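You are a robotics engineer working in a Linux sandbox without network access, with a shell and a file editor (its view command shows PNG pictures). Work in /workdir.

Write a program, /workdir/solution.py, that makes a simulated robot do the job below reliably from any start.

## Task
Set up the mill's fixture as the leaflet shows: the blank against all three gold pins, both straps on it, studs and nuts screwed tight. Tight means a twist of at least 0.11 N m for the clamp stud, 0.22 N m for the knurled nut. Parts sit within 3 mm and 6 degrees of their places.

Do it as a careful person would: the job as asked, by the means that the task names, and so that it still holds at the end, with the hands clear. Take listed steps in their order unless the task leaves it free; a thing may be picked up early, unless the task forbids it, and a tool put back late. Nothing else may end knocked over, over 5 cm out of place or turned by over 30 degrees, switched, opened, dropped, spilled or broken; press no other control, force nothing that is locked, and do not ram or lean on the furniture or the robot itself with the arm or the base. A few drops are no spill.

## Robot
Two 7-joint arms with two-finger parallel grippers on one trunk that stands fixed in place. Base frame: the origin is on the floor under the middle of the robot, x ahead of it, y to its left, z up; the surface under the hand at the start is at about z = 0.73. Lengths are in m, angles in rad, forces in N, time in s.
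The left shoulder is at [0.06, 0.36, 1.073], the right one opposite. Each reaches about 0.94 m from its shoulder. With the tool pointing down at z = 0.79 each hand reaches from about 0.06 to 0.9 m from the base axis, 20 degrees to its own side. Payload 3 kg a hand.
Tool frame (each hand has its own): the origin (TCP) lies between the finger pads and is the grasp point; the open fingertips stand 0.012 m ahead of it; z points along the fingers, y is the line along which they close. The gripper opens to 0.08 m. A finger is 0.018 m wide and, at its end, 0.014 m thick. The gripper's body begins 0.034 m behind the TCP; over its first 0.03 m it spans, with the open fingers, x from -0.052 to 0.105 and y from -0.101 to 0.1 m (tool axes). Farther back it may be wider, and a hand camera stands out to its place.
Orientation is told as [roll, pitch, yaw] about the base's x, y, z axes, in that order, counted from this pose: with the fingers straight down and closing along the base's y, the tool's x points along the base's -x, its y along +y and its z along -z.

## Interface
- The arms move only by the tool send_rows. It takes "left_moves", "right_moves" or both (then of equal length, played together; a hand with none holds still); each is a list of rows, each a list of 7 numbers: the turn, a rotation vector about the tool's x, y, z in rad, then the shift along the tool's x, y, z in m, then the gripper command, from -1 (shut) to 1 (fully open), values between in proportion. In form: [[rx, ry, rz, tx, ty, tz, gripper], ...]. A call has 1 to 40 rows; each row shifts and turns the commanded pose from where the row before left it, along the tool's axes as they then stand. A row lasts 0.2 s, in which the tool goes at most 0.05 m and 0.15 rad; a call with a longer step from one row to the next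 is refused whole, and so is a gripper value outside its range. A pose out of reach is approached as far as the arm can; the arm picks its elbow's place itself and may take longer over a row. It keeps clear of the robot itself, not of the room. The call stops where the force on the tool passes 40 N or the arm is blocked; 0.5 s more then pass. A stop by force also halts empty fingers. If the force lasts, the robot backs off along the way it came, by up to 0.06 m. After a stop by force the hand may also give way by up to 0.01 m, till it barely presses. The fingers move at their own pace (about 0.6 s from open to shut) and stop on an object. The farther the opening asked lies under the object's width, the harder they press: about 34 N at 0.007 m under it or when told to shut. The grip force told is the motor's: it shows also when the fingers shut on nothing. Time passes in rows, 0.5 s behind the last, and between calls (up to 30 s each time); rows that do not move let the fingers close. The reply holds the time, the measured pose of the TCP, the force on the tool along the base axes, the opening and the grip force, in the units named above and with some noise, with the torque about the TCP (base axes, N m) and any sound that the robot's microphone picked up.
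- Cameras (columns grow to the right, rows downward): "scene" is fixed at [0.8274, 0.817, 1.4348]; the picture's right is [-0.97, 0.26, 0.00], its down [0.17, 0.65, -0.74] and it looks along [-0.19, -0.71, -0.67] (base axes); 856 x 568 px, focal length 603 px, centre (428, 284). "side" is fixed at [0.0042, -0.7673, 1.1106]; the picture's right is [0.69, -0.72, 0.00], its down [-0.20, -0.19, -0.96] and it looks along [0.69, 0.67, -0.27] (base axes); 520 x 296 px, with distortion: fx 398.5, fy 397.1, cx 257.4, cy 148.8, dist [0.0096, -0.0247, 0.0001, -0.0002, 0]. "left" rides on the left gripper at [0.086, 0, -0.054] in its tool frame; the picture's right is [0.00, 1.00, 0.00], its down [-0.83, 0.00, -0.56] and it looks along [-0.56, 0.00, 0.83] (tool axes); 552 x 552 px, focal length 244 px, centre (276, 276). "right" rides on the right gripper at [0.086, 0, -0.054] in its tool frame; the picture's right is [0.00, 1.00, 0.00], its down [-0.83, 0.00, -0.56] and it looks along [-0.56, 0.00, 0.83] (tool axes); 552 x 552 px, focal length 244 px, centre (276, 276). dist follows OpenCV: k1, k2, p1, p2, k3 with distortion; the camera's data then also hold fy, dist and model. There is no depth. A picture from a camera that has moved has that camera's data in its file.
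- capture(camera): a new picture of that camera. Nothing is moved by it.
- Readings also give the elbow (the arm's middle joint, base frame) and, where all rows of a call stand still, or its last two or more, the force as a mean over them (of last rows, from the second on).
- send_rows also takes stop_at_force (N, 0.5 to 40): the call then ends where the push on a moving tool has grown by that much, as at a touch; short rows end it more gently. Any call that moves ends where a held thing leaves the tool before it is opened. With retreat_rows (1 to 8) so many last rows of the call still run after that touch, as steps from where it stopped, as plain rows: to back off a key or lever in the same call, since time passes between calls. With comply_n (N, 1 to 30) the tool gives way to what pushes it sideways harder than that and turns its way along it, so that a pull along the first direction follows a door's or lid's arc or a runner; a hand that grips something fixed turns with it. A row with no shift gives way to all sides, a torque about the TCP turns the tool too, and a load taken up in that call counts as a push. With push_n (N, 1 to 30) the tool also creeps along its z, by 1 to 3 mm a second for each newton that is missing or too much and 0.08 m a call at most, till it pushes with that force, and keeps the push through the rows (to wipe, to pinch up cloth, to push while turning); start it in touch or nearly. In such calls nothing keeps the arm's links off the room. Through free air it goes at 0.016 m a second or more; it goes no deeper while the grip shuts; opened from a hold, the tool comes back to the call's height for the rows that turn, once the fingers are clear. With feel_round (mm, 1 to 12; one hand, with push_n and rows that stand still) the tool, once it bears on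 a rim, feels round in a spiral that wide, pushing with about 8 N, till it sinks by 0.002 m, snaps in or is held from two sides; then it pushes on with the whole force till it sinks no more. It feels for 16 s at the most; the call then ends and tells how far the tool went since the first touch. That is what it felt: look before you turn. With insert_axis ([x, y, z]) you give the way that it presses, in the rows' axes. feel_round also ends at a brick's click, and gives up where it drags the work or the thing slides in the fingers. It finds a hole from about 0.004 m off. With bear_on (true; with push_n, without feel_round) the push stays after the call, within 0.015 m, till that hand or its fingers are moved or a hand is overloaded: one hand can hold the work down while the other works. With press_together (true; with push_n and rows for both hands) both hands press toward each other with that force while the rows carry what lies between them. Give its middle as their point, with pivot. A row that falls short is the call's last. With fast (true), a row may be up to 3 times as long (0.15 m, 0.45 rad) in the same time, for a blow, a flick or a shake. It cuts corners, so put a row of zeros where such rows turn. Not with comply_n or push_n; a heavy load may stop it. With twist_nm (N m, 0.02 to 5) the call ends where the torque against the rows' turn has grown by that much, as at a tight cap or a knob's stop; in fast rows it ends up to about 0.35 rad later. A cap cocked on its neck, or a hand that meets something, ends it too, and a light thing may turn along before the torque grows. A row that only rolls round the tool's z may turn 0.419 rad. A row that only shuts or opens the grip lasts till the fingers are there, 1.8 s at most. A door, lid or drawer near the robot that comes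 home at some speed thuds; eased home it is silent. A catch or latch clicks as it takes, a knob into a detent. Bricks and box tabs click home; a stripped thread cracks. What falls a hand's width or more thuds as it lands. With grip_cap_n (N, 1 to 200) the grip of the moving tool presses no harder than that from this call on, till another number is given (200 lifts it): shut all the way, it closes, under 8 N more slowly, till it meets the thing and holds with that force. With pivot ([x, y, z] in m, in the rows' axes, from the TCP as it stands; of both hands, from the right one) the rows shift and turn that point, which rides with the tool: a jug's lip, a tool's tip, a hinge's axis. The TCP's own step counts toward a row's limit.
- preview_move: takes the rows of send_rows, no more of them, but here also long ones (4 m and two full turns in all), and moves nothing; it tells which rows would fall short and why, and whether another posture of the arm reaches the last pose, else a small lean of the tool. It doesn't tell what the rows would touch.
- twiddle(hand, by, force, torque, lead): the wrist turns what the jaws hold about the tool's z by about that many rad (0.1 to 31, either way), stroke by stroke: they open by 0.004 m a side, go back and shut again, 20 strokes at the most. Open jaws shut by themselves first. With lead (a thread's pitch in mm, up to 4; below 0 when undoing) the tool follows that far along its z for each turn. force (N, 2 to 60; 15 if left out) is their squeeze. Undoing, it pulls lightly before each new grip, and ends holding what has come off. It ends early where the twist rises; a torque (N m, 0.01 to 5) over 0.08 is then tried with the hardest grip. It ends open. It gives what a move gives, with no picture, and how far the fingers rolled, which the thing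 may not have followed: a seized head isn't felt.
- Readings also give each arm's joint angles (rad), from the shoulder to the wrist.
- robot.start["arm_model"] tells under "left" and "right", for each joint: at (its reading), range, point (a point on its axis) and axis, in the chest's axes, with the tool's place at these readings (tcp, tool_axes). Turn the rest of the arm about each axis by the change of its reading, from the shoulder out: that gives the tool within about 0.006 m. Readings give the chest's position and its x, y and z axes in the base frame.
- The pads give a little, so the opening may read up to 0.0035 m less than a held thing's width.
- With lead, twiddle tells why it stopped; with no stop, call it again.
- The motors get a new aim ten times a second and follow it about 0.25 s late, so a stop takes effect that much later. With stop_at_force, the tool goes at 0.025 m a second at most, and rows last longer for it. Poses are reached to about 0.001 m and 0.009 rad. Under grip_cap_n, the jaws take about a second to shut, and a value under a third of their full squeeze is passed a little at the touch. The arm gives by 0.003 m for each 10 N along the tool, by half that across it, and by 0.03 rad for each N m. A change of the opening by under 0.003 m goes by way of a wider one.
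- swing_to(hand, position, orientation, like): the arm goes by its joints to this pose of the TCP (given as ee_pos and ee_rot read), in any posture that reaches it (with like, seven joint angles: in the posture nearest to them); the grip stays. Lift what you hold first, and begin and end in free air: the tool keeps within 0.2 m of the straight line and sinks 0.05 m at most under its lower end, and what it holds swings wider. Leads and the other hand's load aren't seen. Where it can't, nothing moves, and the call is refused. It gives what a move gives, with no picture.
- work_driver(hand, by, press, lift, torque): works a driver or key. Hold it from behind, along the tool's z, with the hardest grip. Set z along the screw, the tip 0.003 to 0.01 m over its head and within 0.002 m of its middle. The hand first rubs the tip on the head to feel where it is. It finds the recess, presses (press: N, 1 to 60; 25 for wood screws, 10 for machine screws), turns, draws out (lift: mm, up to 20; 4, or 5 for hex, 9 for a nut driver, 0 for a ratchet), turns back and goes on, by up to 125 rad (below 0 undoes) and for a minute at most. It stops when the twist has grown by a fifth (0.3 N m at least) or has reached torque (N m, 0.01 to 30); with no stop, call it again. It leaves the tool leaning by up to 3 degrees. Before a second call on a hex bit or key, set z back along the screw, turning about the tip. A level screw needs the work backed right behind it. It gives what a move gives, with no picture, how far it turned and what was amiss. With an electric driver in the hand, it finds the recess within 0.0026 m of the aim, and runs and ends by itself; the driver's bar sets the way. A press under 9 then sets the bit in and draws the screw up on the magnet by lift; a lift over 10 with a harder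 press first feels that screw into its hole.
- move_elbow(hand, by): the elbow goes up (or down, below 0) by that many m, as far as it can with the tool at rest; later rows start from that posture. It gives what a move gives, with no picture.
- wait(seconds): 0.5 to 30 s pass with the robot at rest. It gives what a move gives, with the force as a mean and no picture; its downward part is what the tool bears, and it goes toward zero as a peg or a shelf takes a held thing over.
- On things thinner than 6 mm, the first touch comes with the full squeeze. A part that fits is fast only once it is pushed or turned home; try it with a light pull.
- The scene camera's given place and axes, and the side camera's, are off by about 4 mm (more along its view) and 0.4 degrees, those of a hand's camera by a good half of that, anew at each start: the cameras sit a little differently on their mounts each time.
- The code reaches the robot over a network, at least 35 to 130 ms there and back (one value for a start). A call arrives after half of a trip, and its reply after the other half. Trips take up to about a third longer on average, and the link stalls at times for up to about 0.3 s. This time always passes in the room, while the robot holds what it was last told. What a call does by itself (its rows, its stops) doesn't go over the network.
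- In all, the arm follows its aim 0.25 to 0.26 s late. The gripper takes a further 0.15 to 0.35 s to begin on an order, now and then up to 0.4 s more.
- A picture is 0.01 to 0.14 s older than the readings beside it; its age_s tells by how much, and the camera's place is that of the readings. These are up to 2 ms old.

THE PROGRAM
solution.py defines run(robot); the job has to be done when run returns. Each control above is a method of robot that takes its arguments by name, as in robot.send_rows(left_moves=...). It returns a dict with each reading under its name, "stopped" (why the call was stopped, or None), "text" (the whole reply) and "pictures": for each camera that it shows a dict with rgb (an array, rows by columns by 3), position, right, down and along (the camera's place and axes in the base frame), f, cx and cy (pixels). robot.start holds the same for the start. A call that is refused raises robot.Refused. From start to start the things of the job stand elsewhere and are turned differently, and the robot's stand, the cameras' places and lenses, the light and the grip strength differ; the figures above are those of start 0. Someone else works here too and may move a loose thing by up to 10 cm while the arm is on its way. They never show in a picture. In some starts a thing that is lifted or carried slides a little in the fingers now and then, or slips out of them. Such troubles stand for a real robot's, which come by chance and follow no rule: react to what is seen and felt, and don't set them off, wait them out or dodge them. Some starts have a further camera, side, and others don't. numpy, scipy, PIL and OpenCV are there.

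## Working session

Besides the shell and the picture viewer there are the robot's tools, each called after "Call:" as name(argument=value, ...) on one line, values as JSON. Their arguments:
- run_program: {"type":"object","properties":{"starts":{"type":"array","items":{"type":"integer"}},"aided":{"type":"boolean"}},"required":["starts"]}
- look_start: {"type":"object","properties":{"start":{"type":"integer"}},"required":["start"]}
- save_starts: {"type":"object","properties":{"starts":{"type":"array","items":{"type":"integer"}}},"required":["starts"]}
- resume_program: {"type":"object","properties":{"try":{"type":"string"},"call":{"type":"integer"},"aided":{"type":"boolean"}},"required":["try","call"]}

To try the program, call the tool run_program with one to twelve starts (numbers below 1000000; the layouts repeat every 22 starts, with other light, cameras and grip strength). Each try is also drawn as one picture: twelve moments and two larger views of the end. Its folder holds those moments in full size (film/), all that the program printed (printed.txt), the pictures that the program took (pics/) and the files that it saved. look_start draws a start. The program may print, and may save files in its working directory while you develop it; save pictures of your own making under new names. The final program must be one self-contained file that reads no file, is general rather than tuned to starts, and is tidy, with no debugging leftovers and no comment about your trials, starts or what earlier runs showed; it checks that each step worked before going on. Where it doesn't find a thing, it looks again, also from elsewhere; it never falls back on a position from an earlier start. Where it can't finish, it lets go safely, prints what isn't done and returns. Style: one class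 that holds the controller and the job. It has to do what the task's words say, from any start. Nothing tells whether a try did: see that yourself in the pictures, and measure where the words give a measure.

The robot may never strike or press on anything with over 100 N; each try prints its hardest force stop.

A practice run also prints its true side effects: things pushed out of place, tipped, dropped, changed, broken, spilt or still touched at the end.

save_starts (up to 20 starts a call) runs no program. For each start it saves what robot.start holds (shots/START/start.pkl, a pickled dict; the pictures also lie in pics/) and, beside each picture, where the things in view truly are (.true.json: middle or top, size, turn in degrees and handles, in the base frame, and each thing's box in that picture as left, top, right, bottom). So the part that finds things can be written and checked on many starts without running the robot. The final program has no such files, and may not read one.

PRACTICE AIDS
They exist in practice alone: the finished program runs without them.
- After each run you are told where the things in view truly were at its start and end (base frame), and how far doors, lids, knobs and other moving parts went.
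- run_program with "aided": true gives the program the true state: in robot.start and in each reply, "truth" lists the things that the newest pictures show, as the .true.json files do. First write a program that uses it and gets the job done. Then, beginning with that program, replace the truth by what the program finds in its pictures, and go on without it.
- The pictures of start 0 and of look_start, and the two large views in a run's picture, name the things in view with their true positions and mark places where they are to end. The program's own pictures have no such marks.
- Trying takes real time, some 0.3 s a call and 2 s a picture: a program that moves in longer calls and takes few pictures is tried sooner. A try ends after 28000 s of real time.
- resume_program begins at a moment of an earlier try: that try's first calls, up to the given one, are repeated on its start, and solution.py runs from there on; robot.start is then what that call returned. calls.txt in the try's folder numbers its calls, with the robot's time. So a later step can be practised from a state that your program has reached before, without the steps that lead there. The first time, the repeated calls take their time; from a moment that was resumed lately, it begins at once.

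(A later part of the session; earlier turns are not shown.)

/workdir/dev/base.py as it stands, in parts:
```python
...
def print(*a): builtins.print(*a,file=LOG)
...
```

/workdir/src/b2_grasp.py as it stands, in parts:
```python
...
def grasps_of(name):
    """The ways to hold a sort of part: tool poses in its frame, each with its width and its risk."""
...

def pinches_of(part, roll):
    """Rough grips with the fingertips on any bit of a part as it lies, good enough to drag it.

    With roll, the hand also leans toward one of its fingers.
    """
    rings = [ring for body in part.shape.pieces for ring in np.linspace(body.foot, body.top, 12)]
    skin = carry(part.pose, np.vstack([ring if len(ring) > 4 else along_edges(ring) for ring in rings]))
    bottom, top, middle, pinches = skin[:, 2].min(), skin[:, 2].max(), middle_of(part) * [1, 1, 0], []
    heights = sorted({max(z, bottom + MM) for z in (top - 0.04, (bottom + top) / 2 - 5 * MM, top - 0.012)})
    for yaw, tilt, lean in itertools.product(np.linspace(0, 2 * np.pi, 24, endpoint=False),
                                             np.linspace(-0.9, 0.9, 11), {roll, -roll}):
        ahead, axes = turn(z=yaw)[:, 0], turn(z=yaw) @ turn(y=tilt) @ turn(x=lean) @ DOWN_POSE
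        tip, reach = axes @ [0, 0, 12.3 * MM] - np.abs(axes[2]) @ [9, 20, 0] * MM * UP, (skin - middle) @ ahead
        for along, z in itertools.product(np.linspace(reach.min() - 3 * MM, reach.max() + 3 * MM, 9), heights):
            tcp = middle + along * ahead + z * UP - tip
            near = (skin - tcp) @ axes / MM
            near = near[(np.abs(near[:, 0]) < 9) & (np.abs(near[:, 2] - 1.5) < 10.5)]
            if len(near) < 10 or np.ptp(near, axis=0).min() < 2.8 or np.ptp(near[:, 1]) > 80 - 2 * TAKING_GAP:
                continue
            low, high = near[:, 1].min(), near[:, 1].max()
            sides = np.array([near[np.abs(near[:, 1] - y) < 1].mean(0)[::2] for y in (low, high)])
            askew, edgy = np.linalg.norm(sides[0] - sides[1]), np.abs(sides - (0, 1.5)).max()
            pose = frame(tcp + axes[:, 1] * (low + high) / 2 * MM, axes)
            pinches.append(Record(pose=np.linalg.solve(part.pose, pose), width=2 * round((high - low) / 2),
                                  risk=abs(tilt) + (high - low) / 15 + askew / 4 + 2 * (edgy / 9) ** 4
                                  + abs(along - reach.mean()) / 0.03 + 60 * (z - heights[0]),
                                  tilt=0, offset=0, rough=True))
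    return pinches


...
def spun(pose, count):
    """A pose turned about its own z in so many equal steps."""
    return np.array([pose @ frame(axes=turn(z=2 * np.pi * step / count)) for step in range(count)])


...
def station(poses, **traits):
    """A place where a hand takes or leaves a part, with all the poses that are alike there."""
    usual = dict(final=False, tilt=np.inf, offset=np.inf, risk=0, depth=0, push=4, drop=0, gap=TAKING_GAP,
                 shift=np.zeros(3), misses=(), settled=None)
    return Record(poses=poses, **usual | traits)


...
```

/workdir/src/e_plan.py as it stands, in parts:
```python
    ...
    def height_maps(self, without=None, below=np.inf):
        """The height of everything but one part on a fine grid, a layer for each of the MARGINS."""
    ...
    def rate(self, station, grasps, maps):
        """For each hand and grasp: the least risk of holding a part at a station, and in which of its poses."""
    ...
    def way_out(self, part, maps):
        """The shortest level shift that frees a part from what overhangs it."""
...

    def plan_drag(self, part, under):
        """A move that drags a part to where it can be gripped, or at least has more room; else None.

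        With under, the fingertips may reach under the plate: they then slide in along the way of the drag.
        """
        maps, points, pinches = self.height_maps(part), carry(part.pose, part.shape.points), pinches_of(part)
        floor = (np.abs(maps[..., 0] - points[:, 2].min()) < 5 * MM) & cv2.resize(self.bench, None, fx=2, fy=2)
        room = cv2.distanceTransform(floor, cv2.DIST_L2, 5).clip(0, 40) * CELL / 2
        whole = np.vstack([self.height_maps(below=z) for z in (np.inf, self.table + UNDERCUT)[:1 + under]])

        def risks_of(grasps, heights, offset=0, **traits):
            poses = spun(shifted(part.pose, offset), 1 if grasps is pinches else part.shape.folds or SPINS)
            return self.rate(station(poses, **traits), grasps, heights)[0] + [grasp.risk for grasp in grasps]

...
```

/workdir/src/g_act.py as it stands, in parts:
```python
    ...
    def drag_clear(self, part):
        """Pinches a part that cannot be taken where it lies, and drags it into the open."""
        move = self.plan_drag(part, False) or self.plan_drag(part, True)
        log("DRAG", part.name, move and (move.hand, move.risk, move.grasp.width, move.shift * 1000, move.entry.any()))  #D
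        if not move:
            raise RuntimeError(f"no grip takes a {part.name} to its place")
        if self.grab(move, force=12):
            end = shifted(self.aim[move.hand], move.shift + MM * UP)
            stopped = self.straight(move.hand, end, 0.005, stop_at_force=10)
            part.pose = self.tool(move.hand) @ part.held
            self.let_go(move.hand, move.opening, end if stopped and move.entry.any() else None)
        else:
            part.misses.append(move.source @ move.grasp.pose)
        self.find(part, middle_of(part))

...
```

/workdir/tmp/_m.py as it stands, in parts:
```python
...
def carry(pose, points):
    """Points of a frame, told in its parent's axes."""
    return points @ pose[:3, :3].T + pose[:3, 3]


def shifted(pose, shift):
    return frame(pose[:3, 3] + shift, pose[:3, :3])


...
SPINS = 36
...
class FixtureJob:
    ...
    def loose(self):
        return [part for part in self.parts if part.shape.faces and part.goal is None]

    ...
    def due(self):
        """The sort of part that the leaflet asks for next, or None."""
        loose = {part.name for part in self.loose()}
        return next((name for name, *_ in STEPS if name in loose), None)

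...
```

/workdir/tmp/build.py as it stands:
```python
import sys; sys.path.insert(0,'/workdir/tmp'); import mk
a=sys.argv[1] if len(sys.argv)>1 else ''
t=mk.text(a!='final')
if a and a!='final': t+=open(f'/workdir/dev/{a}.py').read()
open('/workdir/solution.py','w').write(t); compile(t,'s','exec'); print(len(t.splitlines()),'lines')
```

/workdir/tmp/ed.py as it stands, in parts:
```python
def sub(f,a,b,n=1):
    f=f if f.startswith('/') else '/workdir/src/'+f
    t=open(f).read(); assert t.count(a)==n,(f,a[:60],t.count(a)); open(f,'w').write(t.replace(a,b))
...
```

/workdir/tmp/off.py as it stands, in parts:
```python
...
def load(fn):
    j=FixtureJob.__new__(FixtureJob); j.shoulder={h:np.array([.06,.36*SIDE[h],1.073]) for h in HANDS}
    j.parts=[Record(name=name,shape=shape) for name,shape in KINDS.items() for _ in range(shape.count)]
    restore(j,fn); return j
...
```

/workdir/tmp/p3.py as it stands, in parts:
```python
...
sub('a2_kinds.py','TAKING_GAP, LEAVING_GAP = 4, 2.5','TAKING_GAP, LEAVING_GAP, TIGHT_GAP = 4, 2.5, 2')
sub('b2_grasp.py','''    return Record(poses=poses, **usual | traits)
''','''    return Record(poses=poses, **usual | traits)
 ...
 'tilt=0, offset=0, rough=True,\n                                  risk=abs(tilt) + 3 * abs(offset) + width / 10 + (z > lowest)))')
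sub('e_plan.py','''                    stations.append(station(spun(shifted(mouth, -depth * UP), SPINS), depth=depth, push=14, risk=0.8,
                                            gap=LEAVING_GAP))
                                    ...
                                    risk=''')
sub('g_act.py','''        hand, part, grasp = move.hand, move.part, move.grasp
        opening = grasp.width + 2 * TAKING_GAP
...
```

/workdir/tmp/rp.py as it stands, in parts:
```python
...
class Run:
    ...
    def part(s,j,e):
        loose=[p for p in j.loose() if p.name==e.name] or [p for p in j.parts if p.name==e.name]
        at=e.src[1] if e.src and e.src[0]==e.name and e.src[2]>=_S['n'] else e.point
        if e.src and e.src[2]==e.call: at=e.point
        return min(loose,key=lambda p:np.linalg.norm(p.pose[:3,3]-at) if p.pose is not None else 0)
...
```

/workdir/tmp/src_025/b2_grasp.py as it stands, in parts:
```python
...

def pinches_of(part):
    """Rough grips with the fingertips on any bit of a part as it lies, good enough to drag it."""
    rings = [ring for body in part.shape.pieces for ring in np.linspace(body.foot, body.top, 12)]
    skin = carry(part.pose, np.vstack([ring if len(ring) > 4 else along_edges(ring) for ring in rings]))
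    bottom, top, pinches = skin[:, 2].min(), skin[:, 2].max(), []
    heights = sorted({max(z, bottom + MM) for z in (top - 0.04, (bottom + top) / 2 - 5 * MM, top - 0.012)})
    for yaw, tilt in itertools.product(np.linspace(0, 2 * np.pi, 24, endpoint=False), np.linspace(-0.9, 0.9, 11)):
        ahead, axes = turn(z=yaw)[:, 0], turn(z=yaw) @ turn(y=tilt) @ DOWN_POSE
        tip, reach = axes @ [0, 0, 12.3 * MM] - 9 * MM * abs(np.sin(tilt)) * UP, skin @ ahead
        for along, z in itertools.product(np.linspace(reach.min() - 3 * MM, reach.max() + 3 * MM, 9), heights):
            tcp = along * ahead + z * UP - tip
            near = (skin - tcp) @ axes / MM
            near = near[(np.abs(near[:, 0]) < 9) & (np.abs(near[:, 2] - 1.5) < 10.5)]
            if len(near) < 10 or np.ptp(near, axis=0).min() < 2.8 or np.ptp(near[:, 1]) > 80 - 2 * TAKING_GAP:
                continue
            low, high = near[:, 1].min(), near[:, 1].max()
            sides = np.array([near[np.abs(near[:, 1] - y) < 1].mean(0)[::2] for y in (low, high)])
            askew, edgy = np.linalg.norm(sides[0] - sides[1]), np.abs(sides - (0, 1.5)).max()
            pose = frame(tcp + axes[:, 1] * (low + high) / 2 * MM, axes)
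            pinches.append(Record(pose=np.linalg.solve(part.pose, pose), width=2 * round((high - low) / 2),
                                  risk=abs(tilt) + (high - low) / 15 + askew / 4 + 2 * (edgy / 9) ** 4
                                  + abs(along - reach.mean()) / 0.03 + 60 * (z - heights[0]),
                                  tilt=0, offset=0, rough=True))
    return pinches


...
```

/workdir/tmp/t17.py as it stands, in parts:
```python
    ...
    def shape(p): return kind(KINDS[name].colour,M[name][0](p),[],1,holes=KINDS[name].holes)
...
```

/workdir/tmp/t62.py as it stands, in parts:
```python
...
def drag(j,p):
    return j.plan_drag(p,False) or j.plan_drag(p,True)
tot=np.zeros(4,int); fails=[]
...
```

```bash
cd /workdir/tmp; export OMP_NUM_THREADS=1 OPENBLAS_NUM_THREADS=1; cat > e.py <<'EOF'
from ed import *
sub('b2_grasp.py','''def pinches_of(part, roll):
    """Rough grips with the fingertips on any bit of a part as it lies, good enough to drag it.

    With roll, the hand also leans toward one of its fingers.
    """
''','''def pinches_of(part):
    """Rough grips with the fingertips on any bit of a part as it lies, good enough to drag it."""
''')
sub('b2_grasp.py','''np.linspace(-0.9, 0.9, 11), {roll, -roll}):''','''np.linspace(-0.9, 0.9, 11), np.linspace(-0.3, 0.3, 5)):''')
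sub('b2_grasp.py','''+ abs(along - reach.mean()) / 0.03 + 60 * (z - heights[0]),''','''+ 3 * abs(lean) + abs(along - reach.mean()) / 0.03 + 60 * (z - heights[0]),''')
sub('e_plan.py','def plan_drag(self, part, under):','def plan_drag(self, part, pinches, under):')
sub('e_plan.py','maps, points, pinches = self.height_maps(part), carry(part.pose, part.shape.points), pinches_of(part)','maps, points = self.height_maps(part), carry(part.pose, part.shape.points)')
sub('g_act.py','''        move = self.plan_drag(part, False) or self.plan_drag(part, True)
''','''        pinches = pinches_of(part)
        move = self.plan_drag(part, pinches, under=False) or self.plan_drag(part, pinches, under=True)
''')
sub('/workdir/tmp/t62.py','return j.plan_drag(p,False) or j.plan_drag(p,True)','P=pinches_of(p); return j.plan_drag(p,P,False) or j.plan_drag(p,P,True)')
EOF
python e.py; cat > t64.py <<'EOF'
from off import *
np.set_printoptions(precision=1,suppress=True)
def stage(run,name):
    for fn in sorted(glob.glob(f'/workdir/runs/{run}/*_cp.z')):
        j=load(fn)
        if j.due()==name: return j
def graspable(j,p):
    maps=j.height_maps(p)
    return np.isfinite(j.rate(station(spun(p.pose,p.shape.folds or SPINS),gap=2,shift=j.way_out(p,maps)),grasps_of(p.name),maps)[0]).any()
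def go(n,j,p):
    p.misses=[]; out=[]; t=time.time()
    while not graspable(j,p) and len(out)<4:
        P=pinches_of(p); m=j.plan_drag(p,P,False) or j.plan_drag(p,P,True)
        if m is None: out.append('NONE'); break
        out.append(f'{m.shift[:2]*1000} r{m.grasp.risk:.1f} w{m.grasp.width}'+' under'*int(m.entry.any())); p.pose=shifted(p.pose,m.shift)
    print(n,p.name,out,'%.0fs'%(time.time()-t))
for n,(run,name,ri,pose,k) in enumerate(pickle.load(open('fails.pkl','rb'))):
    j=stage(run,name); p=[q for q in j.loose() if q.name==name][0]; p.pose=pose; go(n,j,p)
for f in sorted(glob.glob('case_*.pkl')):
    R,i=pickle.load(open(f,'rb')); j=load(sorted(glob.glob(R+'*_cp.z'))[-1]); go(f,j,j.parts[i])
EOF
python t64.py
```

```text
0 ball ['NONE'] 4s
1 ball ['[-56.6 -56.6] r3.2 w16'] 3s
2 pin ['[-41.6  17.2] r4.3 w14'] 3s
3 button ['NONE'] 3s
4 stud ['[-56.6  56.6] r5.1 w18'] 3s
5 ball ['NONE'] 4s
6 pin ['[-80.   0.] r6.1 w14'] 3s
7 pin ['NONE'] 3s
8 pin ['[-14.1  14.1] r6.5 w32'] 3s
9 button ['[18.5  7.7] r5.5 w26', '[-20.   0.] r6.2 w28', '[20.  0.] r6.2 w24', '[-20.   0.] r6.2 w28'] 11s
10 button ['[-80.   0.] r3.8 w28'] 3s
11 button ['NONE'] 3s
12 stud ['[ -7.7 -18.5] r5.2 w38'] 3s
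13 ball ['NONE'] 4s
14 ball ['[-31.8  31.8] r5.0 w26'] 5s
15 pin ['NONE'] 4s
16 pin ['NONE'] 3s
17 button ['[-18.5   7.7] r6.7 w28'] 3s
18 post ['[ 56.6 -56.6] r6.0 w10'] 3s
case_025_start57.pkl stud ['NONE'] 3s
case_025_start65.pkl button ['[-73.9 -30.6] r4.7 w16'] 3s
case_025_start67.pkl washer ['NONE'] 0s
```

```bash
cd /workdir/tmp; export OMP_NUM_THREADS=1 OPENBLAS_NUM_THREADS=1; cat t11.py | head -30; time python t11.py 0 7 13 16 21 | cut -c1-420; rm -f ../dev/stress.txt; cd ..; python tmp/build.py
```

```text
from t5 import *
np.set_printoptions(precision=0)
def light(s):
    j=FixtureJob.__new__(FixtureJob); j.shoulder={h:np.array([.06,.36*SIDE[h],1.073]) for h in HANDS}
    j.mount,j.plate=cal[s]
    j.fixture=frame((j.plate['left'][:3,3]+j.plate['right'][:3,3])/2,j.plate['left'][:3,:3]); j.table=j.fixture[2,3]-PLATE_HEIGHT
    j.bench,j.covered,j.clutter=pickle.load(open(f'maps{s}.pkl','rb'))
    j.parts=[Record(name=n,shape=KINDS[n],pose=p,score=sc,moves=0,done=False,goal=None,misses=[]) for n,p,sc in pickle.load(open(f'found{s}.pkl','rb'))]
    return j
def tilt(T): return np.degrees(np.arccos(-T[2,2]))
if __name__=='__main__':
 for s in map(int,sys.argv[1:]):
    j=light(s); t=time.time(); out=[]
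    for name,steps in itertools.groupby(STEPS,lambda s:s[0]):
        goals=[j.goal(*st) for st in steps]
        while goals:
            parts=[p for p in j.parts if p.name==name and not p.done]
            plans=[j.plan(p,goals) for p in parts]
            if not any(plans) and parts[0].moves<4 and (d:=j.plan_drag(parts[0],False) or j.plan_drag(parts[0],True)):
                parts[0].pose=shifted(parts[0].pose,d.shift); parts[0].moves+=1; out.append(f'{name}>DRAG:{d.hand[0]} {d.risk:.1f} w{d.grasp.width} t{tilt(d.source@d.grasp.pose):.0f} {d.shift[:2]*1000};'); continue
            if not any(plans) or min(p.moves for p in parts)>6: out.append(f'\n   !!!FAIL {name}\n'); break
            pl=max((p for p in plans if p),key=lambda p:p.risk)
            pl.part.pose=pl.target; pl.part.moves+=1
            if pl.goal.final: pl.part.done=True; goals=[g for g in goals if g.poses is not pl.goal.poses]
            if pl.risk>1.6 or not pl.goal.final or pl.part.moves>1 and name!='nut':
                out.append(f"{name}{'' if pl.goal.final else '>RELAY'}:{pl.hand[0]} {pl.risk:.1f}/{pl.grasp.risk:.1f} w{pl.grasp.width} t{tilt(pl.source@pl.grasp.pose):.0f}/{tilt(pl.target@pl.grasp.pose):.0f}"+(f" sh{np.linalg.norm(pl.shift)*1000:.0f}" if pl.shift.any() else '')+' drop'*(pl.goal.drop==5*MM)+' hole'*(pl.goal.depth>0 and not pl.goal.final)+' tight'*(pl.opening-pl.grasp.width<5)+';')
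    print(s,'%.0fs'%(time.time()-t),*out,flush=True)
0 14s pin>RELAY:l 7.3/1.3 w16 t15/15; pin>RELAY:r 3.7/1.4 w16 t30/60; pin:l 0.2/0.0 w16 t0/0; block>RELAY:r 5.1/1.2 w42 t30/30; block:r 0.2/0.2 w42 t0/0; strap:r 1.8/1.1 w30 t30/30; washer:r 1.7/0.3 w26 t0/0; nut>RELAY:r 1.6/0.0 w34 t0/0;
1836 lines
Traceback (most recent call last):
  File "/workdir/tmp/t11.py", line 19, in <module>
    if not any(plans) and parts[0].moves<4 and (d:=j.plan_drag(parts[0],False) or j.plan_drag(parts[0],True)):
                                                   ~~~~~~~~~~~^^^^^^^^^^^^^^^^
TypeError: FixtureJob.plan_drag() missing 1 required positional argument: 'under'

real	0m29.758s
user	0m29.519s
sys	0m0.224s
```

```bash
cd /workdir/tmp; export OMP_NUM_THREADS=1 OPENBLAS_NUM_THREADS=1; sed -i 's/j.plan_drag(parts\[0\],False) or j.plan_drag(parts\[0\],True)/j.plan_drag(parts[0],pinches_of(parts[0]),False) or j.plan_drag(parts[0],pinches_of(parts[0]),True)/' t11.py; time python t11.py $(seq 0 21) > o1.txt; grep -c FAIL o1.txt; grep -oE '^[0-9]+ [0-9]+s|[a-z]+>DRAG[^;]*;|[a-z]+>RELAY:. [0-9./]+ w(26|44|54|50|21) ' o1.txt | tr '\n' ' '
```

```text
0
0 14s 1 3s 2 6s 3 10s 4 6s blank>RELAY:l 1.7/0.4 w50  5 4s 6 11s blank>RELAY:l 2.6/0.8 w50  7 33s button>DRAG:l 4.7 w10 t0 [18.  8.]; 8 10s 9 4s 10 3s 11 6s 12 9s 13 9s 14 6s blank>RELAY:l 2.1/0.7 w50  15 12s 16 7s 17 5s 18 6s 19 6s blank>RELAY:l 2.9/1.1 w50  20 8s 21 17s block>DRAG:l 7.5 w16 t10 [ -0. -45.]; 
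real	3m15.802s
user	3m15.217s
sys	0m0.516s
```

Call:
run_program(starts=[100,101,102,103,104,105,106,107,108,109,110,111])

```text
start 100: the program ran to its end; ended at 1215 s after 572 calls; force stops 0; side effects: none; picture: runs/026_start100/film.png
truly, at the start (base frame, m): rest button middle [0.676, 0.441, 0.743], turned -146.0 degrees; locating pin middle [0.619, 0.473, 0.752], turned 107.0 degrees; rest button middle [0.518, 0.279, 0.743], turned -119.0 degrees; locating pin middle [0.68, 0.354, 0.76], turned -90.0 degrees; rest button middle [0.578, 0.145, 0.743], turned -90.0 degrees; locating pin middle [0.68, 0.306, 0.76], turned -90.0 degrees; datum ball middle [0.547, 0.068, 0.755], turned 81.0 degrees; setting block middle [0.881, -0.496, 0.746], turned -91.0 degrees; flat blank middle [0.605, -0.195, 0.744], turned 99.0 degrees; heel post middle [0.517, 0.371, 0.757], turned 17.0 degrees; toe strap middle [0.687, -0.333, 0.737], turned 38.0 degrees; thick washer middle [0.78, -0.193, 0.752], turned -90.0 degrees; heel post middle [0.557, 0.427, 0.74], turned 90.0 degrees; toe strap middle [0.656, -0.468, 0.737], turned -42.0 degrees; thick washer middle [0.78, -0.239, 0.752], turned -90.0 degrees; clamp stud middle [0.732, 0.402, 0.782], turned -90.0 degrees
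truly, at the end (base frame, m): rest button middle [0.701, 0.078, 0.791], turned 57.0 degrees; locating pin middle [0.749, 0.0, 0.8], turned 34.0 degrees; rest button middle [0.715, -0.018, 0.791], turned 14.0 degrees; locating pin middle [0.749, 0.06, 0.8], turned -62.0 degrees; rest button middle [0.729, 0.078, 0.791], turned -96.0 degrees; locating pin middle [0.731, 0.099, 0.8], turned -96.0 degrees; datum ball middle [0.663, 0.106, 0.803], turned 103.0 degrees; setting block middle [0.663, -0.042, 0.796], turned -90.0 degrees; flat blank middle [0.716, 0.031, 0.818], turned 90.0 degrees; heel post middle [0.715, 0.157, 0.805], turned 97.0 degrees; toe strap middle [0.715, 0.123, 0.839], turned 89.0 degrees; thick washer middle [0.715, 0.123, 0.848], turned -97.0 degrees; heel post middle [0.715, -0.096, 0.805], turned 56.0 degrees; toe strap middle [0.715, -0.062, 0.839], turned -90.0 degrees; thick washer middle [0.715, -0.062, 0.848], turned -64.0 degrees; clamp stud middle [0.715, 0.123, 0.822], turned 40.0 degrees
The fixture is set up.

start 101: the program ran to its end; ended at 1371 s after 628 calls; force stops 0; side effects: none; picture: runs/026_start101/film.png
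truly, at the start (base frame, m): rest button middle [0.8, 0.288, 0.743], turned 6.0 degrees; locating pin middle [0.68, 0.402, 0.76], turned -90.0 degrees; rest button middle [0.659, 0.456, 0.743], turned 101.0 degrees; locating pin middle [0.68, 0.354, 0.76], turned -90.0 degrees; rest button middle [0.571, 0.218, 0.743], turned -54.0 degrees; locating pin middle [0.676, 0.216, 0.752], turned 109.0 degrees; datum ball middle [0.811, 0.137, 0.755], turned 105.0 degrees; setting block middle [0.853, -0.205, 0.741], turned -128.0 degrees; flat blank middle [0.573, -0.158, 0.744], turned 16.0 degrees; heel post middle [0.576, 0.122, 0.757], turned 35.0 degrees; toe strap middle [0.6, -0.296, 0.737], turned 20.0 degrees; thick washer middle [0.78, -0.193, 0.752], turned -90.0 degrees; heel post middle [0.617, 0.464, 0.757], turned -112.0 degrees; toe strap middle [0.599, -0.433, 0.737], turned 160.0 degrees; thick washer middle [0.78, -0.239, 0.752], turned -90.0 degrees; clamp stud middle [0.732, 0.402, 0.782], turned -90.0 degrees
truly, at the end (base frame, m): rest button middle [0.715, -0.018, 0.791], turned -87.0 degrees; locating pin middle [0.731, 0.099, 0.8], turned -87.0 degrees; rest button middle [0.729, 0.078, 0.791], turned 99.0 degrees; locating pin middle [0.749, 0.06, 0.8], turned -64.0 degrees; rest button middle [0.701, 0.078, 0.791], turned 10.0 degrees; locating pin middle [0.749, 0.0, 0.8], turned 56.0 degrees; datum ball middle [0.663, 0.105, 0.803], turned 173.0 degrees; setting block middle [0.663, -0.042, 0.796], turned 90.0 degrees; flat blank middle [0.716, 0.032, 0.818], turned 90.0 degrees; heel post middle [0.715, -0.097, 0.805], turned 3.0 degrees; toe strap middle [0.716, -0.063, 0.839], turned -90.0 degrees; thick washer middle [0.715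, 0.123, 0.848], turned -98.0 degrees; heel post middle [0.715, 0.157, 0.805], turned -139.0 degrees; toe strap middle [0.715, 0.123, 0.839], turned 90.0 degrees; thick washer middle [0.715, -0.063, 0.848], turned -61.0 degrees; clamp stud middle [0.715, -0.063, 0.822], turned 16.0 degrees
The fixture is set up.

start 102: the program ran to its end; ended at 1372 s after 636 calls; force stops 0; side effects: none; picture: runs/026_start102/film.png
truly, at the start (base frame, m): rest button middle [0.624, 0.526, 0.743], turned 73.0 degrees; locating pin middle [0.679, 0.568, 0.752], turned -93.0 degrees; rest button middle [0.726, 0.394, 0.743], turned -62.0 degrees; locating pin middle [0.63, 0.404, 0.76], turned -90.0 degrees; rest button middle [0.863, 0.315, 0.743], turned 123.0 degrees; locating pin middle [0.63, 0.356, 0.76], turned -90.0 degrees; datum ball middle [0.78, 0.039, 0.755], turned 81.0 degrees; setting block middle [0.786, -0.201, 0.747], turned -162.0 degrees; flat blank middle [0.597, -0.122, 0.744], turned 0.0 degrees; heel post middle [0.9, 0.365, 0.757], turned 59.0 degrees; toe strap middle [0.592, -0.259, 0.737], turned -5.0 degrees; thick washer middle [0.73, -0.143, 0.752], turned -90.0 degrees; heel post middle [0.59, 0.256, 0.757], turned -44.0 degrees; toe strap middle [0.569, -0.388, 0.737], turned 63.0 degrees; thick washer middle [0.731, -0.217, 0.744], turned -91.0 degrees; clamp stud middle [0.682, 0.452, 0.782], turned -90.0 degrees
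truly, at the end (base frame, m): rest button middle [0.651, 0.128, 0.791], turned -37.0 degrees; locating pin middle [0.681, 0.15, 0.801], turned -146.0 degrees; rest button middle [0.679, 0.128, 0.791], turned -128.0 degrees; locating pin middle [0.699, 0.11, 0.8], turned -76.0 degrees; rest button middle [0.665, 0.032, 0.791], turned -1.0 degrees; locating pin middle [0.699, 0.05, 0.8], turned -154.0 degrees; datum ball middle [0.613, 0.155, 0.803], turned 146.0 degrees; setting block middle [0.613, 0.008, 0.796], turned -90.0 degrees; flat blank middle [0.666, 0.082, 0.818], turned 90.0 degrees; heel post middle [0.665, 0.207, 0.805], turned -22.0 degrees; toe strap middle [0.665, -0.015, 0.839], turned -90.0 degrees; heel post middle [0.665, -0.047, 0.805], turned -66.0 degrees; toe strap middle [0.665, 0.172, 0.839], turned 90.0 degrees; thick washer middle [0.665, -0.013, 0.848], turned -76.0 degrees; clamp stud middle [0.665, -0.013, 0.822], turned 19.0 degrees; knurled nut middle [0.665, -0.013, 0.861], turned -12.0 degrees
The fixture is set up.

start 103: the program ran to its end; ended at 1606 s after 759 calls; force stops 0; side effects: none; picture: runs/026_start103/film.png
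truly, at the start (base frame, m): rest button middle [0.559, 0.163, 0.743], turned -19.0 degrees; locating pin middle [0.679, 0.542, 0.752], turned 44.0 degrees; rest button middle [0.684, 0.247, 0.743], turned 49.0 degrees; locating pin middle [0.63, 0.404, 0.76], turned -90.0 degrees; rest button middle [0.783, 0.436, 0.743], turned 15.0 degrees; locating pin middle [0.63, 0.356, 0.76], turned -90.0 degrees; datum ball middle [0.492, 0.218, 0.755], turned 71.0 degrees; setting block middle [0.792, -0.158, 0.746], turned -42.0 degrees; flat blank middle [0.583, -0.131, 0.744], turned 48.0 degrees; heel post middle [0.524, 0.406, 0.757], turned -126.0 degrees; toe strap middle [0.632, -0.298, 0.737], turned -12.0 degrees; thick washer middle [0.73, -0.143, 0.752], turned -90.0 degrees; heel post middle [0.581, 0.239, 0.74], turned -179.0 degrees; toe strap middle [0.507, -0.302, 0.737], turned 26.0 degrees; thick washer middle [0.732, -0.212, 0.744], turned -87.0 degrees; clamp stud middle [0.682, 0.452, 0.782], turned -90.0 degrees
truly, at the end (base frame, m): rest button middle [0.665, 0.032, 0.791], turned 57.0 degrees; locating pin middle [0.681, 0.149, 0.8], turned -11.0 degrees; locating pin middle [0.699, 0.11, 0.8], turned -58.0 degrees; rest button middle [0.679, 0.128, 0.791], turned 14.0 degrees; locating pin middle [0.699, 0.05, 0.8], turned -143.0 degrees; datum ball middle [0.613, 0.155, 0.803], turned 5.0 degrees; setting block middle [0.613, 0.008, 0.796], turned -90.0 degrees; flat blank middle [0.666, 0.081, 0.818], turned 90.0 degrees; heel post middle [0.665, -0.047, 0.805], turned 141.0 degrees; toe strap middle [0.666, 0.174, 0.839], turned 90.0 degrees; thick washer middle [0.665, 0.173, 0.848], turned -78.0 degrees; heel post middle [0.665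, 0.207, 0.805], turned -119.0 degrees; toe strap middle [0.665, -0.011, 0.839], turned -90.0 degrees; thick washer middle [0.665, -0.013, 0.848], turned -87.0 degrees; clamp stud middle [0.665, -0.013, 0.822], turned 8.0 degrees; knurled nut middle [0.665, 0.173, 0.861], turned 12.0 degrees
The fixture is set up.

start 104: the program ran to its end; ended at 1215 s after 580 calls; force stops 0; side effects: none; picture: runs/026_start104/film.png
truly, at the start (base frame, m): rest button middle [0.563, 0.398, 0.743], turned 66.0 degrees; locating pin middle [0.615, 0.401, 0.752], turned 158.0 degrees; rest button middle [0.434, 0.141, 0.743], turned 81.0 degrees; locating pin middle [0.58, 0.304, 0.76], turned -90.0 degrees; rest button middle [0.432, 0.031, 0.743], turned -149.0 degrees; locating pin middle [0.58, 0.256, 0.76], turned -90.0 degrees; datum ball middle [0.51, 0.1, 0.755], turned -104.0 degrees; setting block middle [0.807, -0.494, 0.746], turned 62.0 degrees; flat blank middle [0.488, -0.226, 0.744], turned -32.0 degrees; heel post middle [0.694, 0.198, 0.757], turned -91.0 degrees; toe strap middle [0.525, -0.34, 0.737], turned 2.0 degrees; thick washer middle [0.68, -0.243, 0.752], turned -90.0 degrees; heel post middle [0.707, 0.363, 0.74], turned 91.0 degrees; toe strap middle [0.488, -0.501, 0.737], turned 134.0 degrees; thick washer middle [0.68, -0.289, 0.752], turned -90.0 degrees; clamp stud middle [0.632, 0.352, 0.782], turned -90.0 degrees
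truly, at the end (base frame, m): locating pin middle [0.649, -0.05, 0.8], turned 101.0 degrees; rest button middle [0.601, 0.028, 0.791], turned 8.0 degrees; locating pin middle [0.648, 0.01, 0.8], turned -78.0 degrees; rest button middle [0.615, -0.068, 0.791], turned 154.0 degrees; locating pin middle [0.631, 0.049, 0.8], turned -101.0 degrees; datum ball middle [0.563, 0.055, 0.803], turned -47.0 degrees; setting block middle [0.563, -0.092, 0.796], turned -90.0 degrees; flat blank middle [0.615, -0.018, 0.818], turned -90.0 degrees; heel post middle [0.615, -0.147, 0.805], turned -107.0 degrees; toe strap middle [0.614, 0.072, 0.839], turned 90.0 degrees; thick washer middle [0.615, -0.113, 0.848], turned -93.0 degrees; heel post middle [0.615, 0.107, 0.805], turned -50.0 degrees; toe strap middle [0.615, -0.113, 0.839], turned -90.0 degrees; thick washer middle [0.615, 0.073, 0.848], turned -52.0 degrees; clamp stud middle [0.615, 0.073, 0.822], turned 43.0 degrees; knurled nut middle [0.615, 0.073, 0.861], turned -92.0 degrees
The fixture is set up.

start 105: the program ran to its end; ended at 1265 s after 581 calls; force stops 0; side effects: none; picture: runs/026_start105/film.png
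truly, at the start (base frame, m): rest button middle [0.679, 0.394, 0.743], turned -43.0 degrees; locating pin middle [0.58, 0.502, 0.76], turned -90.0 degrees; rest button middle [0.488, 0.56, 0.739], turned -160.0 degrees; locating pin middle [0.58, 0.454, 0.76], turned -90.0 degrees; rest button middle [0.749, 0.461, 0.743], turned -94.0 degrees; locating pin middle [0.556, 0.312, 0.752], turned -136.0 degrees; datum ball middle [0.478, 0.393, 0.755], turned 0.0 degrees; setting block middle [0.786, -0.173, 0.746], turned -145.0 degrees; flat blank middle [0.566, -0.077, 0.744], turned 120.0 degrees; heel post middle [0.504, 0.177, 0.757], turned 117.0 degrees; toe strap middle [0.46, -0.116, 0.737], turned -109.0 degrees; thick washer middle [0.68, -0.093, 0.752], turned -90.0 degrees; heel post middle [0.452, 0.157, 0.757], turned -87.0 degrees; toe strap middle [0.535, -0.303, 0.737], turned -76.0 degrees; thick washer middle [0.68, -0.139, 0.752], turned -90.0 degrees; clamp stud middle [0.632, 0.502, 0.782], turned -90.0 degrees
truly, at the end (base frame, m): rest button middle [0.615, 0.082, 0.791], turned 31.0 degrees; locating pin middle [0.631, 0.199, 0.8], turned -111.0 degrees; rest button middle [0.629, 0.178, 0.791], turned -38.0 degrees; locating pin middle [0.649, 0.16, 0.8], turned -78.0 degrees; rest button middle [0.601, 0.178, 0.791], turned 138.0 degrees; locating pin middle [0.649, 0.1, 0.8], turned 171.0 degrees; datum ball middle [0.563, 0.205, 0.803], turned -108.0 degrees; setting block middle [0.563, 0.058, 0.796], turned 90.0 degrees; flat blank middle [0.616, 0.131, 0.818], turned 90.0 degrees; heel post middle [0.615, 0.003, 0.805], turned 40.0 degrees; toe strap middle [0.614, 0.222, 0.839], turned 90.0 degrees; thick washer middle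 [0.615, 0.223, 0.848], turned -48.0 degrees; toe strap middle [0.614, 0.037, 0.839], turned -90.0 degrees; thick washer middle [0.615, 0.037, 0.848], turned -94.0 degrees; clamp stud middle [0.615, 0.223, 0.822], turned 37.0 degrees; knurled nut middle [0.615, 0.223, 0.861], turned 38.0 degrees
The fixture is set up.

start 106: the program ran to its end; ended at 1173 s after 546 calls; force stops 0; side effects: none; picture: runs/026_start106/film.png
truly, at the start (base frame, m): rest button middle [0.687, 0.279, 0.743], turned 69.0 degrees; locating pin middle [0.58, 0.452, 0.76], turned -90.0 degrees; rest button middle [0.441, 0.309, 0.743], turned 163.0 degrees; locating pin middle [0.58, 0.404, 0.76], turned -90.0 degrees; rest button middle [0.466, 0.383, 0.743], turned 134.0 degrees; locating pin middle [0.509, 0.26, 0.752], turned 9.0 degrees; datum ball middle [0.784, 0.32, 0.755], turned 69.0 degrees; setting block middle [0.616, -0.199, 0.746], turned 48.0 degrees; flat blank middle [0.48, -0.045, 0.744], turned -34.0 degrees; heel post middle [0.431, 0.514, 0.757], turned -46.0 degrees; toe strap middle [0.489, -0.165, 0.737], turned -21.0 degrees; thick washer middle [0.68, -0.143, 0.752], turned -90.0 degrees; heel post middle [0.762, 0.117, 0.757], turned 41.0 degrees; toe strap middle [0.572, -0.37, 0.737], turned -87.0 degrees; thick washer middle [0.68, -0.189, 0.752], turned -90.0 degrees; clamp stud middle [0.632, 0.452, 0.782], turned -90.0 degrees
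truly, at the end (base frame, m): rest button middle [0.629, 0.128, 0.791], turned -6.0 degrees; locating pin middle [0.649, 0.11, 0.8], turned -70.0 degrees; rest button middle [0.601, 0.128, 0.791], turned 95.0 degrees; locating pin middle [0.649, 0.05, 0.8], turned -167.0 degrees; rest button middle [0.615, 0.032, 0.791], turned 174.0 degrees; locating pin middle [0.631, 0.149, 0.8], turned 11.0 degrees; datum ball middle [0.563, 0.155, 0.803], turned 47.0 degrees; setting block middle [0.563, 0.008, 0.796], turned 90.0 degrees; flat blank middle [0.616, 0.082, 0.818], turned -90.0 degrees; heel post middle [0.615, -0.047, 0.805], turned -154.0 degrees; toe strap middle [0.616, -0.012, 0.839], turned -90.0 degrees; thick washer middle [0.615, -0.012, 0.848], turned -83.0 degrees; heel post middle [0.615, 0.207, 0.805], turned -6.0 degrees; toe strap middle [0.614, 0.173, 0.839], turned 90.0 degrees; thick washer middle [0.615, 0.173, 0.848], turned -43.0 degrees; clamp stud middle [0.615, 0.173, 0.822], turned 26.0 degrees
The fixture is set up.

start 107: the program ran to its end; ended at 1298 s after 615 calls; force stops 2, the hardest at 40 N; side effects: none; picture: runs/026_start107/film.png
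truly, at the start (base frame, m): rest button middle [0.411, 0.525, 0.743], turned 53.0 degrees; locating pin middle [0.668, 0.517, 0.752], turned -88.0 degrees; rest button middle [0.682, 0.239, 0.743], turned 114.0 degrees; locating pin middle [0.49, 0.431, 0.752], turned 98.0 degrees; rest button middle [0.507, 0.174, 0.743], turned -179.0 degrees; locating pin middle [0.58, 0.356, 0.76], turned -90.0 degrees; datum ball middle [0.514, 0.5, 0.755], turned 43.0 degrees; setting block middle [0.538, -0.379, 0.746], turned -127.0 degrees; flat blank middle [0.476, -0.037, 0.744], turned -50.0 degrees; heel post middle [0.704, 0.397, 0.74], turned -90.0 degrees; toe strap middle [0.491, -0.202, 0.737], turned -45.0 degrees; thick washer middle [0.68, -0.143, 0.752], turned -90.0 degrees; heel post middle [0.632, 0.554, 0.757], turned 87.0 degrees; toe strap middle [0.473, -0.355, 0.737], turned 107.0 degrees; thick washer middle [0.68, -0.189, 0.752], turned -90.0 degrees; clamp stud middle [0.632, 0.452, 0.782], turned -90.0 degrees
truly, at the end (base frame, m): rest button middle [0.615, 0.032, 0.791], turned 64.0 degrees; locating pin middle [0.631, 0.149, 0.8], turned -108.0 degrees; rest button middle [0.629, 0.128, 0.791], turned 144.0 degrees; locating pin middle [0.649, 0.05, 0.8], turned -56.0 degrees; rest button middle [0.601, 0.128, 0.791], turned -141.0 degrees; locating pin middle [0.649, 0.11, 0.8], turned -62.0 degrees; datum ball middle [0.563, 0.155, 0.803], turned 101.0 degrees; setting block middle [0.563, 0.008, 0.796], turned 90.0 degrees; flat blank middle [0.616, 0.081, 0.818], turned -90.0 degrees; heel post middle [0.615, -0.047, 0.805], turned 31.0 degrees; toe strap middle [0.616, 0.173, 0.839], turned 90.0 degrees; heel post middle [0.615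, 0.207, 0.805], turned 33.0 degrees; toe strap middle [0.615, -0.014, 0.839], turned -90.0 degrees; thick washer middle [0.615, -0.013, 0.848], turned 41.0 degrees; clamp stud middle [0.615, 0.173, 0.822], turned 28.0 degrees; knurled nut middle [0.615, 0.173, 0.861], turned -21.0 degrees
The fixture is set up.

start 108: the program ran to its end; ended at 1338 s after 615 calls; force stops 0; side effects: none; picture: runs/026_start108/film.png
truly, at the start (base frame, m): rest button middle [0.943, 0.386, 0.743], turned 108.0 degrees; locating pin middle [0.776, 0.603, 0.752], turned 54.0 degrees; rest button middle [0.828, 0.533, 0.743], turned -105.0 degrees; locating pin middle [0.68, 0.454, 0.76], turned -90.0 degrees; rest button middle [0.664, 0.293, 0.743], turned -91.0 degrees; locating pin middle [0.68, 0.406, 0.76], turned -90.0 degrees; datum ball middle [0.55, 0.391, 0.755], turned 19.0 degrees; setting block middle [0.718, -0.185, 0.746], turned 129.0 degrees; flat blank middle [0.68, -0.088, 0.744], turned -151.0 degrees; heel post middle [0.582, 0.273, 0.757], turned 132.0 degrees; toe strap middle [0.62, -0.209, 0.737], turned -177.0 degrees; thick washer middle [0.78, -0.093, 0.752], turned -90.0 degrees; heel post middle [0.845, 0.353, 0.757], turned 146.0 degrees; toe strap middle [0.608, -0.326, 0.737], turned 62.0 degrees; thick washer middle [0.777, -0.163, 0.744], turned -88.0 degrees; clamp stud middle [0.732, 0.502, 0.782], turned -90.0 degrees
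truly, at the end (base frame, m): rest button middle [0.729, 0.178, 0.791], turned 40.0 degrees; locating pin middle [0.749, 0.16, 0.8], turned 57.0 degrees; rest button middle [0.701, 0.178, 0.791], turned -64.0 degrees; locating pin middle [0.749, 0.1, 0.8], turned -165.0 degrees; rest button middle [0.715, 0.082, 0.791], turned -136.0 degrees; locating pin middle [0.731, 0.199, 0.8], turned -120.0 degrees; datum ball middle [0.663, 0.205, 0.803], turned 31.0 degrees; setting block middle [0.663, 0.058, 0.796], turned -90.0 degrees; flat blank middle [0.716, 0.131, 0.818], turned -90.0 degrees; heel post middle [0.715, 0.257, 0.805], turned -108.0 degrees; toe strap middle [0.716, 0.222, 0.839], turned 90.0 degrees; thick washer middle [0.715, 0.223, 0.848], turned -137.0 degrees; heel post middle [0.715, 0.003, 0.805], turned 177.0 degrees; toe strap middle [0.714, 0.036, 0.839], turned -90.0 degrees; thick washer middle [0.715, 0.037, 0.848], turned -75.0 degrees; clamp stud middle [0.715, 0.037, 0.822], turned 28.0 degrees
The fixture is set up.

start 109: the program ran to its end; ended at 2111 s after 937 calls; force stops 1, the hardest at 40 N; side effects: none; picture: runs/026_start109/film.png
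truly, at the start (base frame, m): rest button middle [0.58, 0.283, 0.743], turned -137.0 degrees; locating pin middle [0.49, 0.369, 0.752], turned -3.0 degrees; rest button middle [0.763, 0.544, 0.743], turned -11.0 degrees; locating pin middle [0.63, 0.454, 0.76], turned -90.0 degrees; rest button middle [0.645, 0.594, 0.743], turned -130.0 degrees; locating pin middle [0.681, 0.294, 0.752], turned 88.0 degrees; datum ball middle [0.568, 0.58, 0.755], turned 10.0 degrees; setting block middle [0.767, 0.018, 0.746], turned -117.0 degrees; flat blank middle [0.536, -0.017, 0.744], turned 51.0 degrees; heel post middle [0.507, 0.121, 0.757], turned 46.0 degrees; toe strap middle [0.578, -0.152, 0.737], turned -12.0 degrees; thick washer middle [0.73, -0.093, 0.752], turned -90.0 degrees; heel post middle [0.536, 0.335, 0.757], turned -13.0 degrees; toe strap middle [0.554, -0.239, 0.737], turned -150.0 degrees; thick washer middle [0.734, -0.155, 0.749], turned -92.0 degrees; clamp stud middle [0.682, 0.502, 0.782], turned -90.0 degrees
truly, at the end (base frame, m): rest button middle [0.679, 0.178, 0.791], turned 175.0 degrees; locating pin middle [0.699, 0.16, 0.8], turned -53.0 degrees; rest button middle [0.665, 0.082, 0.791], turned -38.0 degrees; locating pin middle [0.681, 0.2, 0.8], turned -101.0 degrees; rest button middle [0.651, 0.178, 0.791], turned -131.0 degrees; locating pin middle [0.699, 0.1, 0.8], turned 79.0 degrees; datum ball middle [0.613, 0.205, 0.803], turned 1.0 degrees; setting block middle [0.613, 0.058, 0.796], turned -90.0 degrees; flat blank middle [0.667, 0.132, 0.818], turned 90.0 degrees; heel post middle [0.665, 0.257, 0.805], turned 153.0 degrees; toe strap middle [0.665, 0.224, 0.839], turned 90.0 degrees; thick washer middle [0.665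, 0.223, 0.848], turned 59.0 degrees; heel post middle [0.665, 0.003, 0.805], turned -77.0 degrees; toe strap middle [0.664, 0.037, 0.839], turned -90.0 degrees; thick washer middle [0.665, 0.037, 0.848], turned -109.0 degrees; clamp stud middle [0.665, 0.223, 0.822], turned 36.0 degrees
The fixture is set up.

start 110: the program ran to its end; ended at 1873 s after 842 calls; force stops 0; side effects: none; picture: runs/026_start110/film.png
truly, at the start (base frame, m): rest button middle [0.514, 0.111, 0.743], turned 119.0 degrees; locating pin middle [0.56, 0.38, 0.738], turned -91.0 degrees; rest button middle [0.641, 0.494, 0.743], turned 75.0 degrees; locating pin middle [0.68, 0.354, 0.76], turned -90.0 degrees; rest button middle [0.78, 0.306, 0.743], turned -44.0 degrees; locating pin middle [0.623, 0.168, 0.752], turned -102.0 degrees; datum ball middle [0.825, 0.376, 0.755], turned -145.0 degrees; setting block middle [0.866, -0.13, 0.746], turned -122.0 degrees; flat blank middle [0.587, -0.132, 0.744], turned -172.0 degrees; heel post middle [0.789, 0.474, 0.757], turned -24.0 degrees; toe strap middle [0.568, -0.321, 0.737], turned -178.0 degrees; thick washer middle [0.78, -0.193, 0.752], turned -90.0 degrees; heel post middle [0.605, -0.05, 0.757], turned 176.0 degrees; toe strap middle [0.614, -0.469, 0.737], turned -129.0 degrees; thick washer middle [0.784, -0.262, 0.744], turned -90.0 degrees; clamp stud middle [0.732, 0.402, 0.782], turned -90.0 degrees
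truly, at the end (base frame, m): rest button middle [0.701, 0.078, 0.791], turned 43.0 degrees; locating pin middle [0.749, 0.06, 0.8], turned 11.0 degrees; rest button middle [0.715, -0.018, 0.791], turned -36.0 degrees; locating pin middle [0.731, 0.099, 0.8], turned -101.0 degrees; rest button middle [0.729, 0.078, 0.791], turned -108.0 degrees; locating pin middle [0.749, 0.0, 0.8], turned 111.0 degrees; datum ball middle [0.663, 0.105, 0.803], turned -145.0 degrees; setting block middle [0.663, -0.042, 0.796], turned -90.0 degrees; flat blank middle [0.716, 0.031, 0.818], turned 90.0 degrees; heel post middle [0.715, 0.157, 0.805], turned -68.0 degrees; toe strap middle [0.715, -0.064, 0.839], turned -90.0 degrees; thick washer middle [0.715, 0.123, 0.848], turned -95.0 degrees; heel post middle [0.715, -0.097, 0.805], turned -129.0 degrees; toe strap middle [0.716, 0.124, 0.839], turned 90.0 degrees; thick washer middle [0.715, -0.063, 0.848], turned -101.0 degrees; clamp stud middle [0.715, 0.123, 0.822], turned 28.0 degrees
The fixture is set up.

start 111: the program ran to its end; ended at 1312 s after 574 calls; force stops 0; side effects: none; picture: runs/026_start111/film.png
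truly, at the start (base frame, m): rest button middle [0.615, 0.315, 0.743], turned -68.0 degrees; locating pin middle [0.58, 0.252, 0.76], turned -90.0 degrees; rest button middle [0.439, -0.115, 0.743], turned -96.0 degrees; locating pin middle [0.58, 0.204, 0.76], turned -90.0 degrees; rest button middle [0.678, 0.171, 0.743], turned -81.0 degrees; locating pin middle [0.461, 0.035, 0.752], turned 16.0 degrees; datum ball middle [0.58, 0.376, 0.755], turned -9.0 degrees; setting block middle [0.59, -0.542, 0.746], turned -169.0 degrees; flat blank middle [0.498, -0.305, 0.744], turned 117.0 degrees; heel post middle [0.443, 0.183, 0.757], turned 110.0 degrees; toe strap middle [0.547, -0.419, 0.737], turned 180.0 degrees; thick washer middle [0.68, -0.343, 0.752], turned -90.0 degrees; heel post middle [0.658, 0.044, 0.757], turned 145.0 degrees; toe strap middle [0.473, -0.518, 0.737], turned 55.0 degrees; thick washer middle [0.68, -0.389, 0.752], turned -90.0 degrees; clamp stud middle [0.632, 0.252, 0.782], turned -90.0 degrees
truly, at the end (base frame, m): rest button middle [0.615, -0.168, 0.791], turned -53.0 degrees; locating pin middle [0.649, -0.15, 0.8], turned -146.0 degrees; rest button middle [0.601, -0.072, 0.791], turned -98.0 degrees; locating pin middle [0.631, -0.051, 0.8], turned -103.0 degrees; rest button middle [0.629, -0.072, 0.791], turned -159.0 degrees; locating pin middle [0.649, -0.09, 0.8], turned 11.0 degrees; datum ball middle [0.563, -0.045, 0.803], turned -96.0 degrees; setting block middle [0.563, -0.192, 0.796], turned -90.0 degrees; flat blank middle [0.616, -0.119, 0.818], turned -90.0 degrees; heel post middle [0.615, -0.247, 0.805], turned 92.0 degrees; toe strap middle [0.615, -0.212, 0.839], turned -90.0 degrees; thick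 washer middle [0.615, -0.213, 0.848], turned -99.0 degrees; heel post middle [0.615, 0.008, 0.805], turned 148.0 degrees; toe strap middle [0.616, -0.028, 0.839], turned 90.0 degrees; thick washer middle [0.615, -0.027, 0.848], turned -47.0 degrees; clamp stud middle [0.615, -0.213, 0.822], turned 17.0 degrees
The fixture is set up.
```

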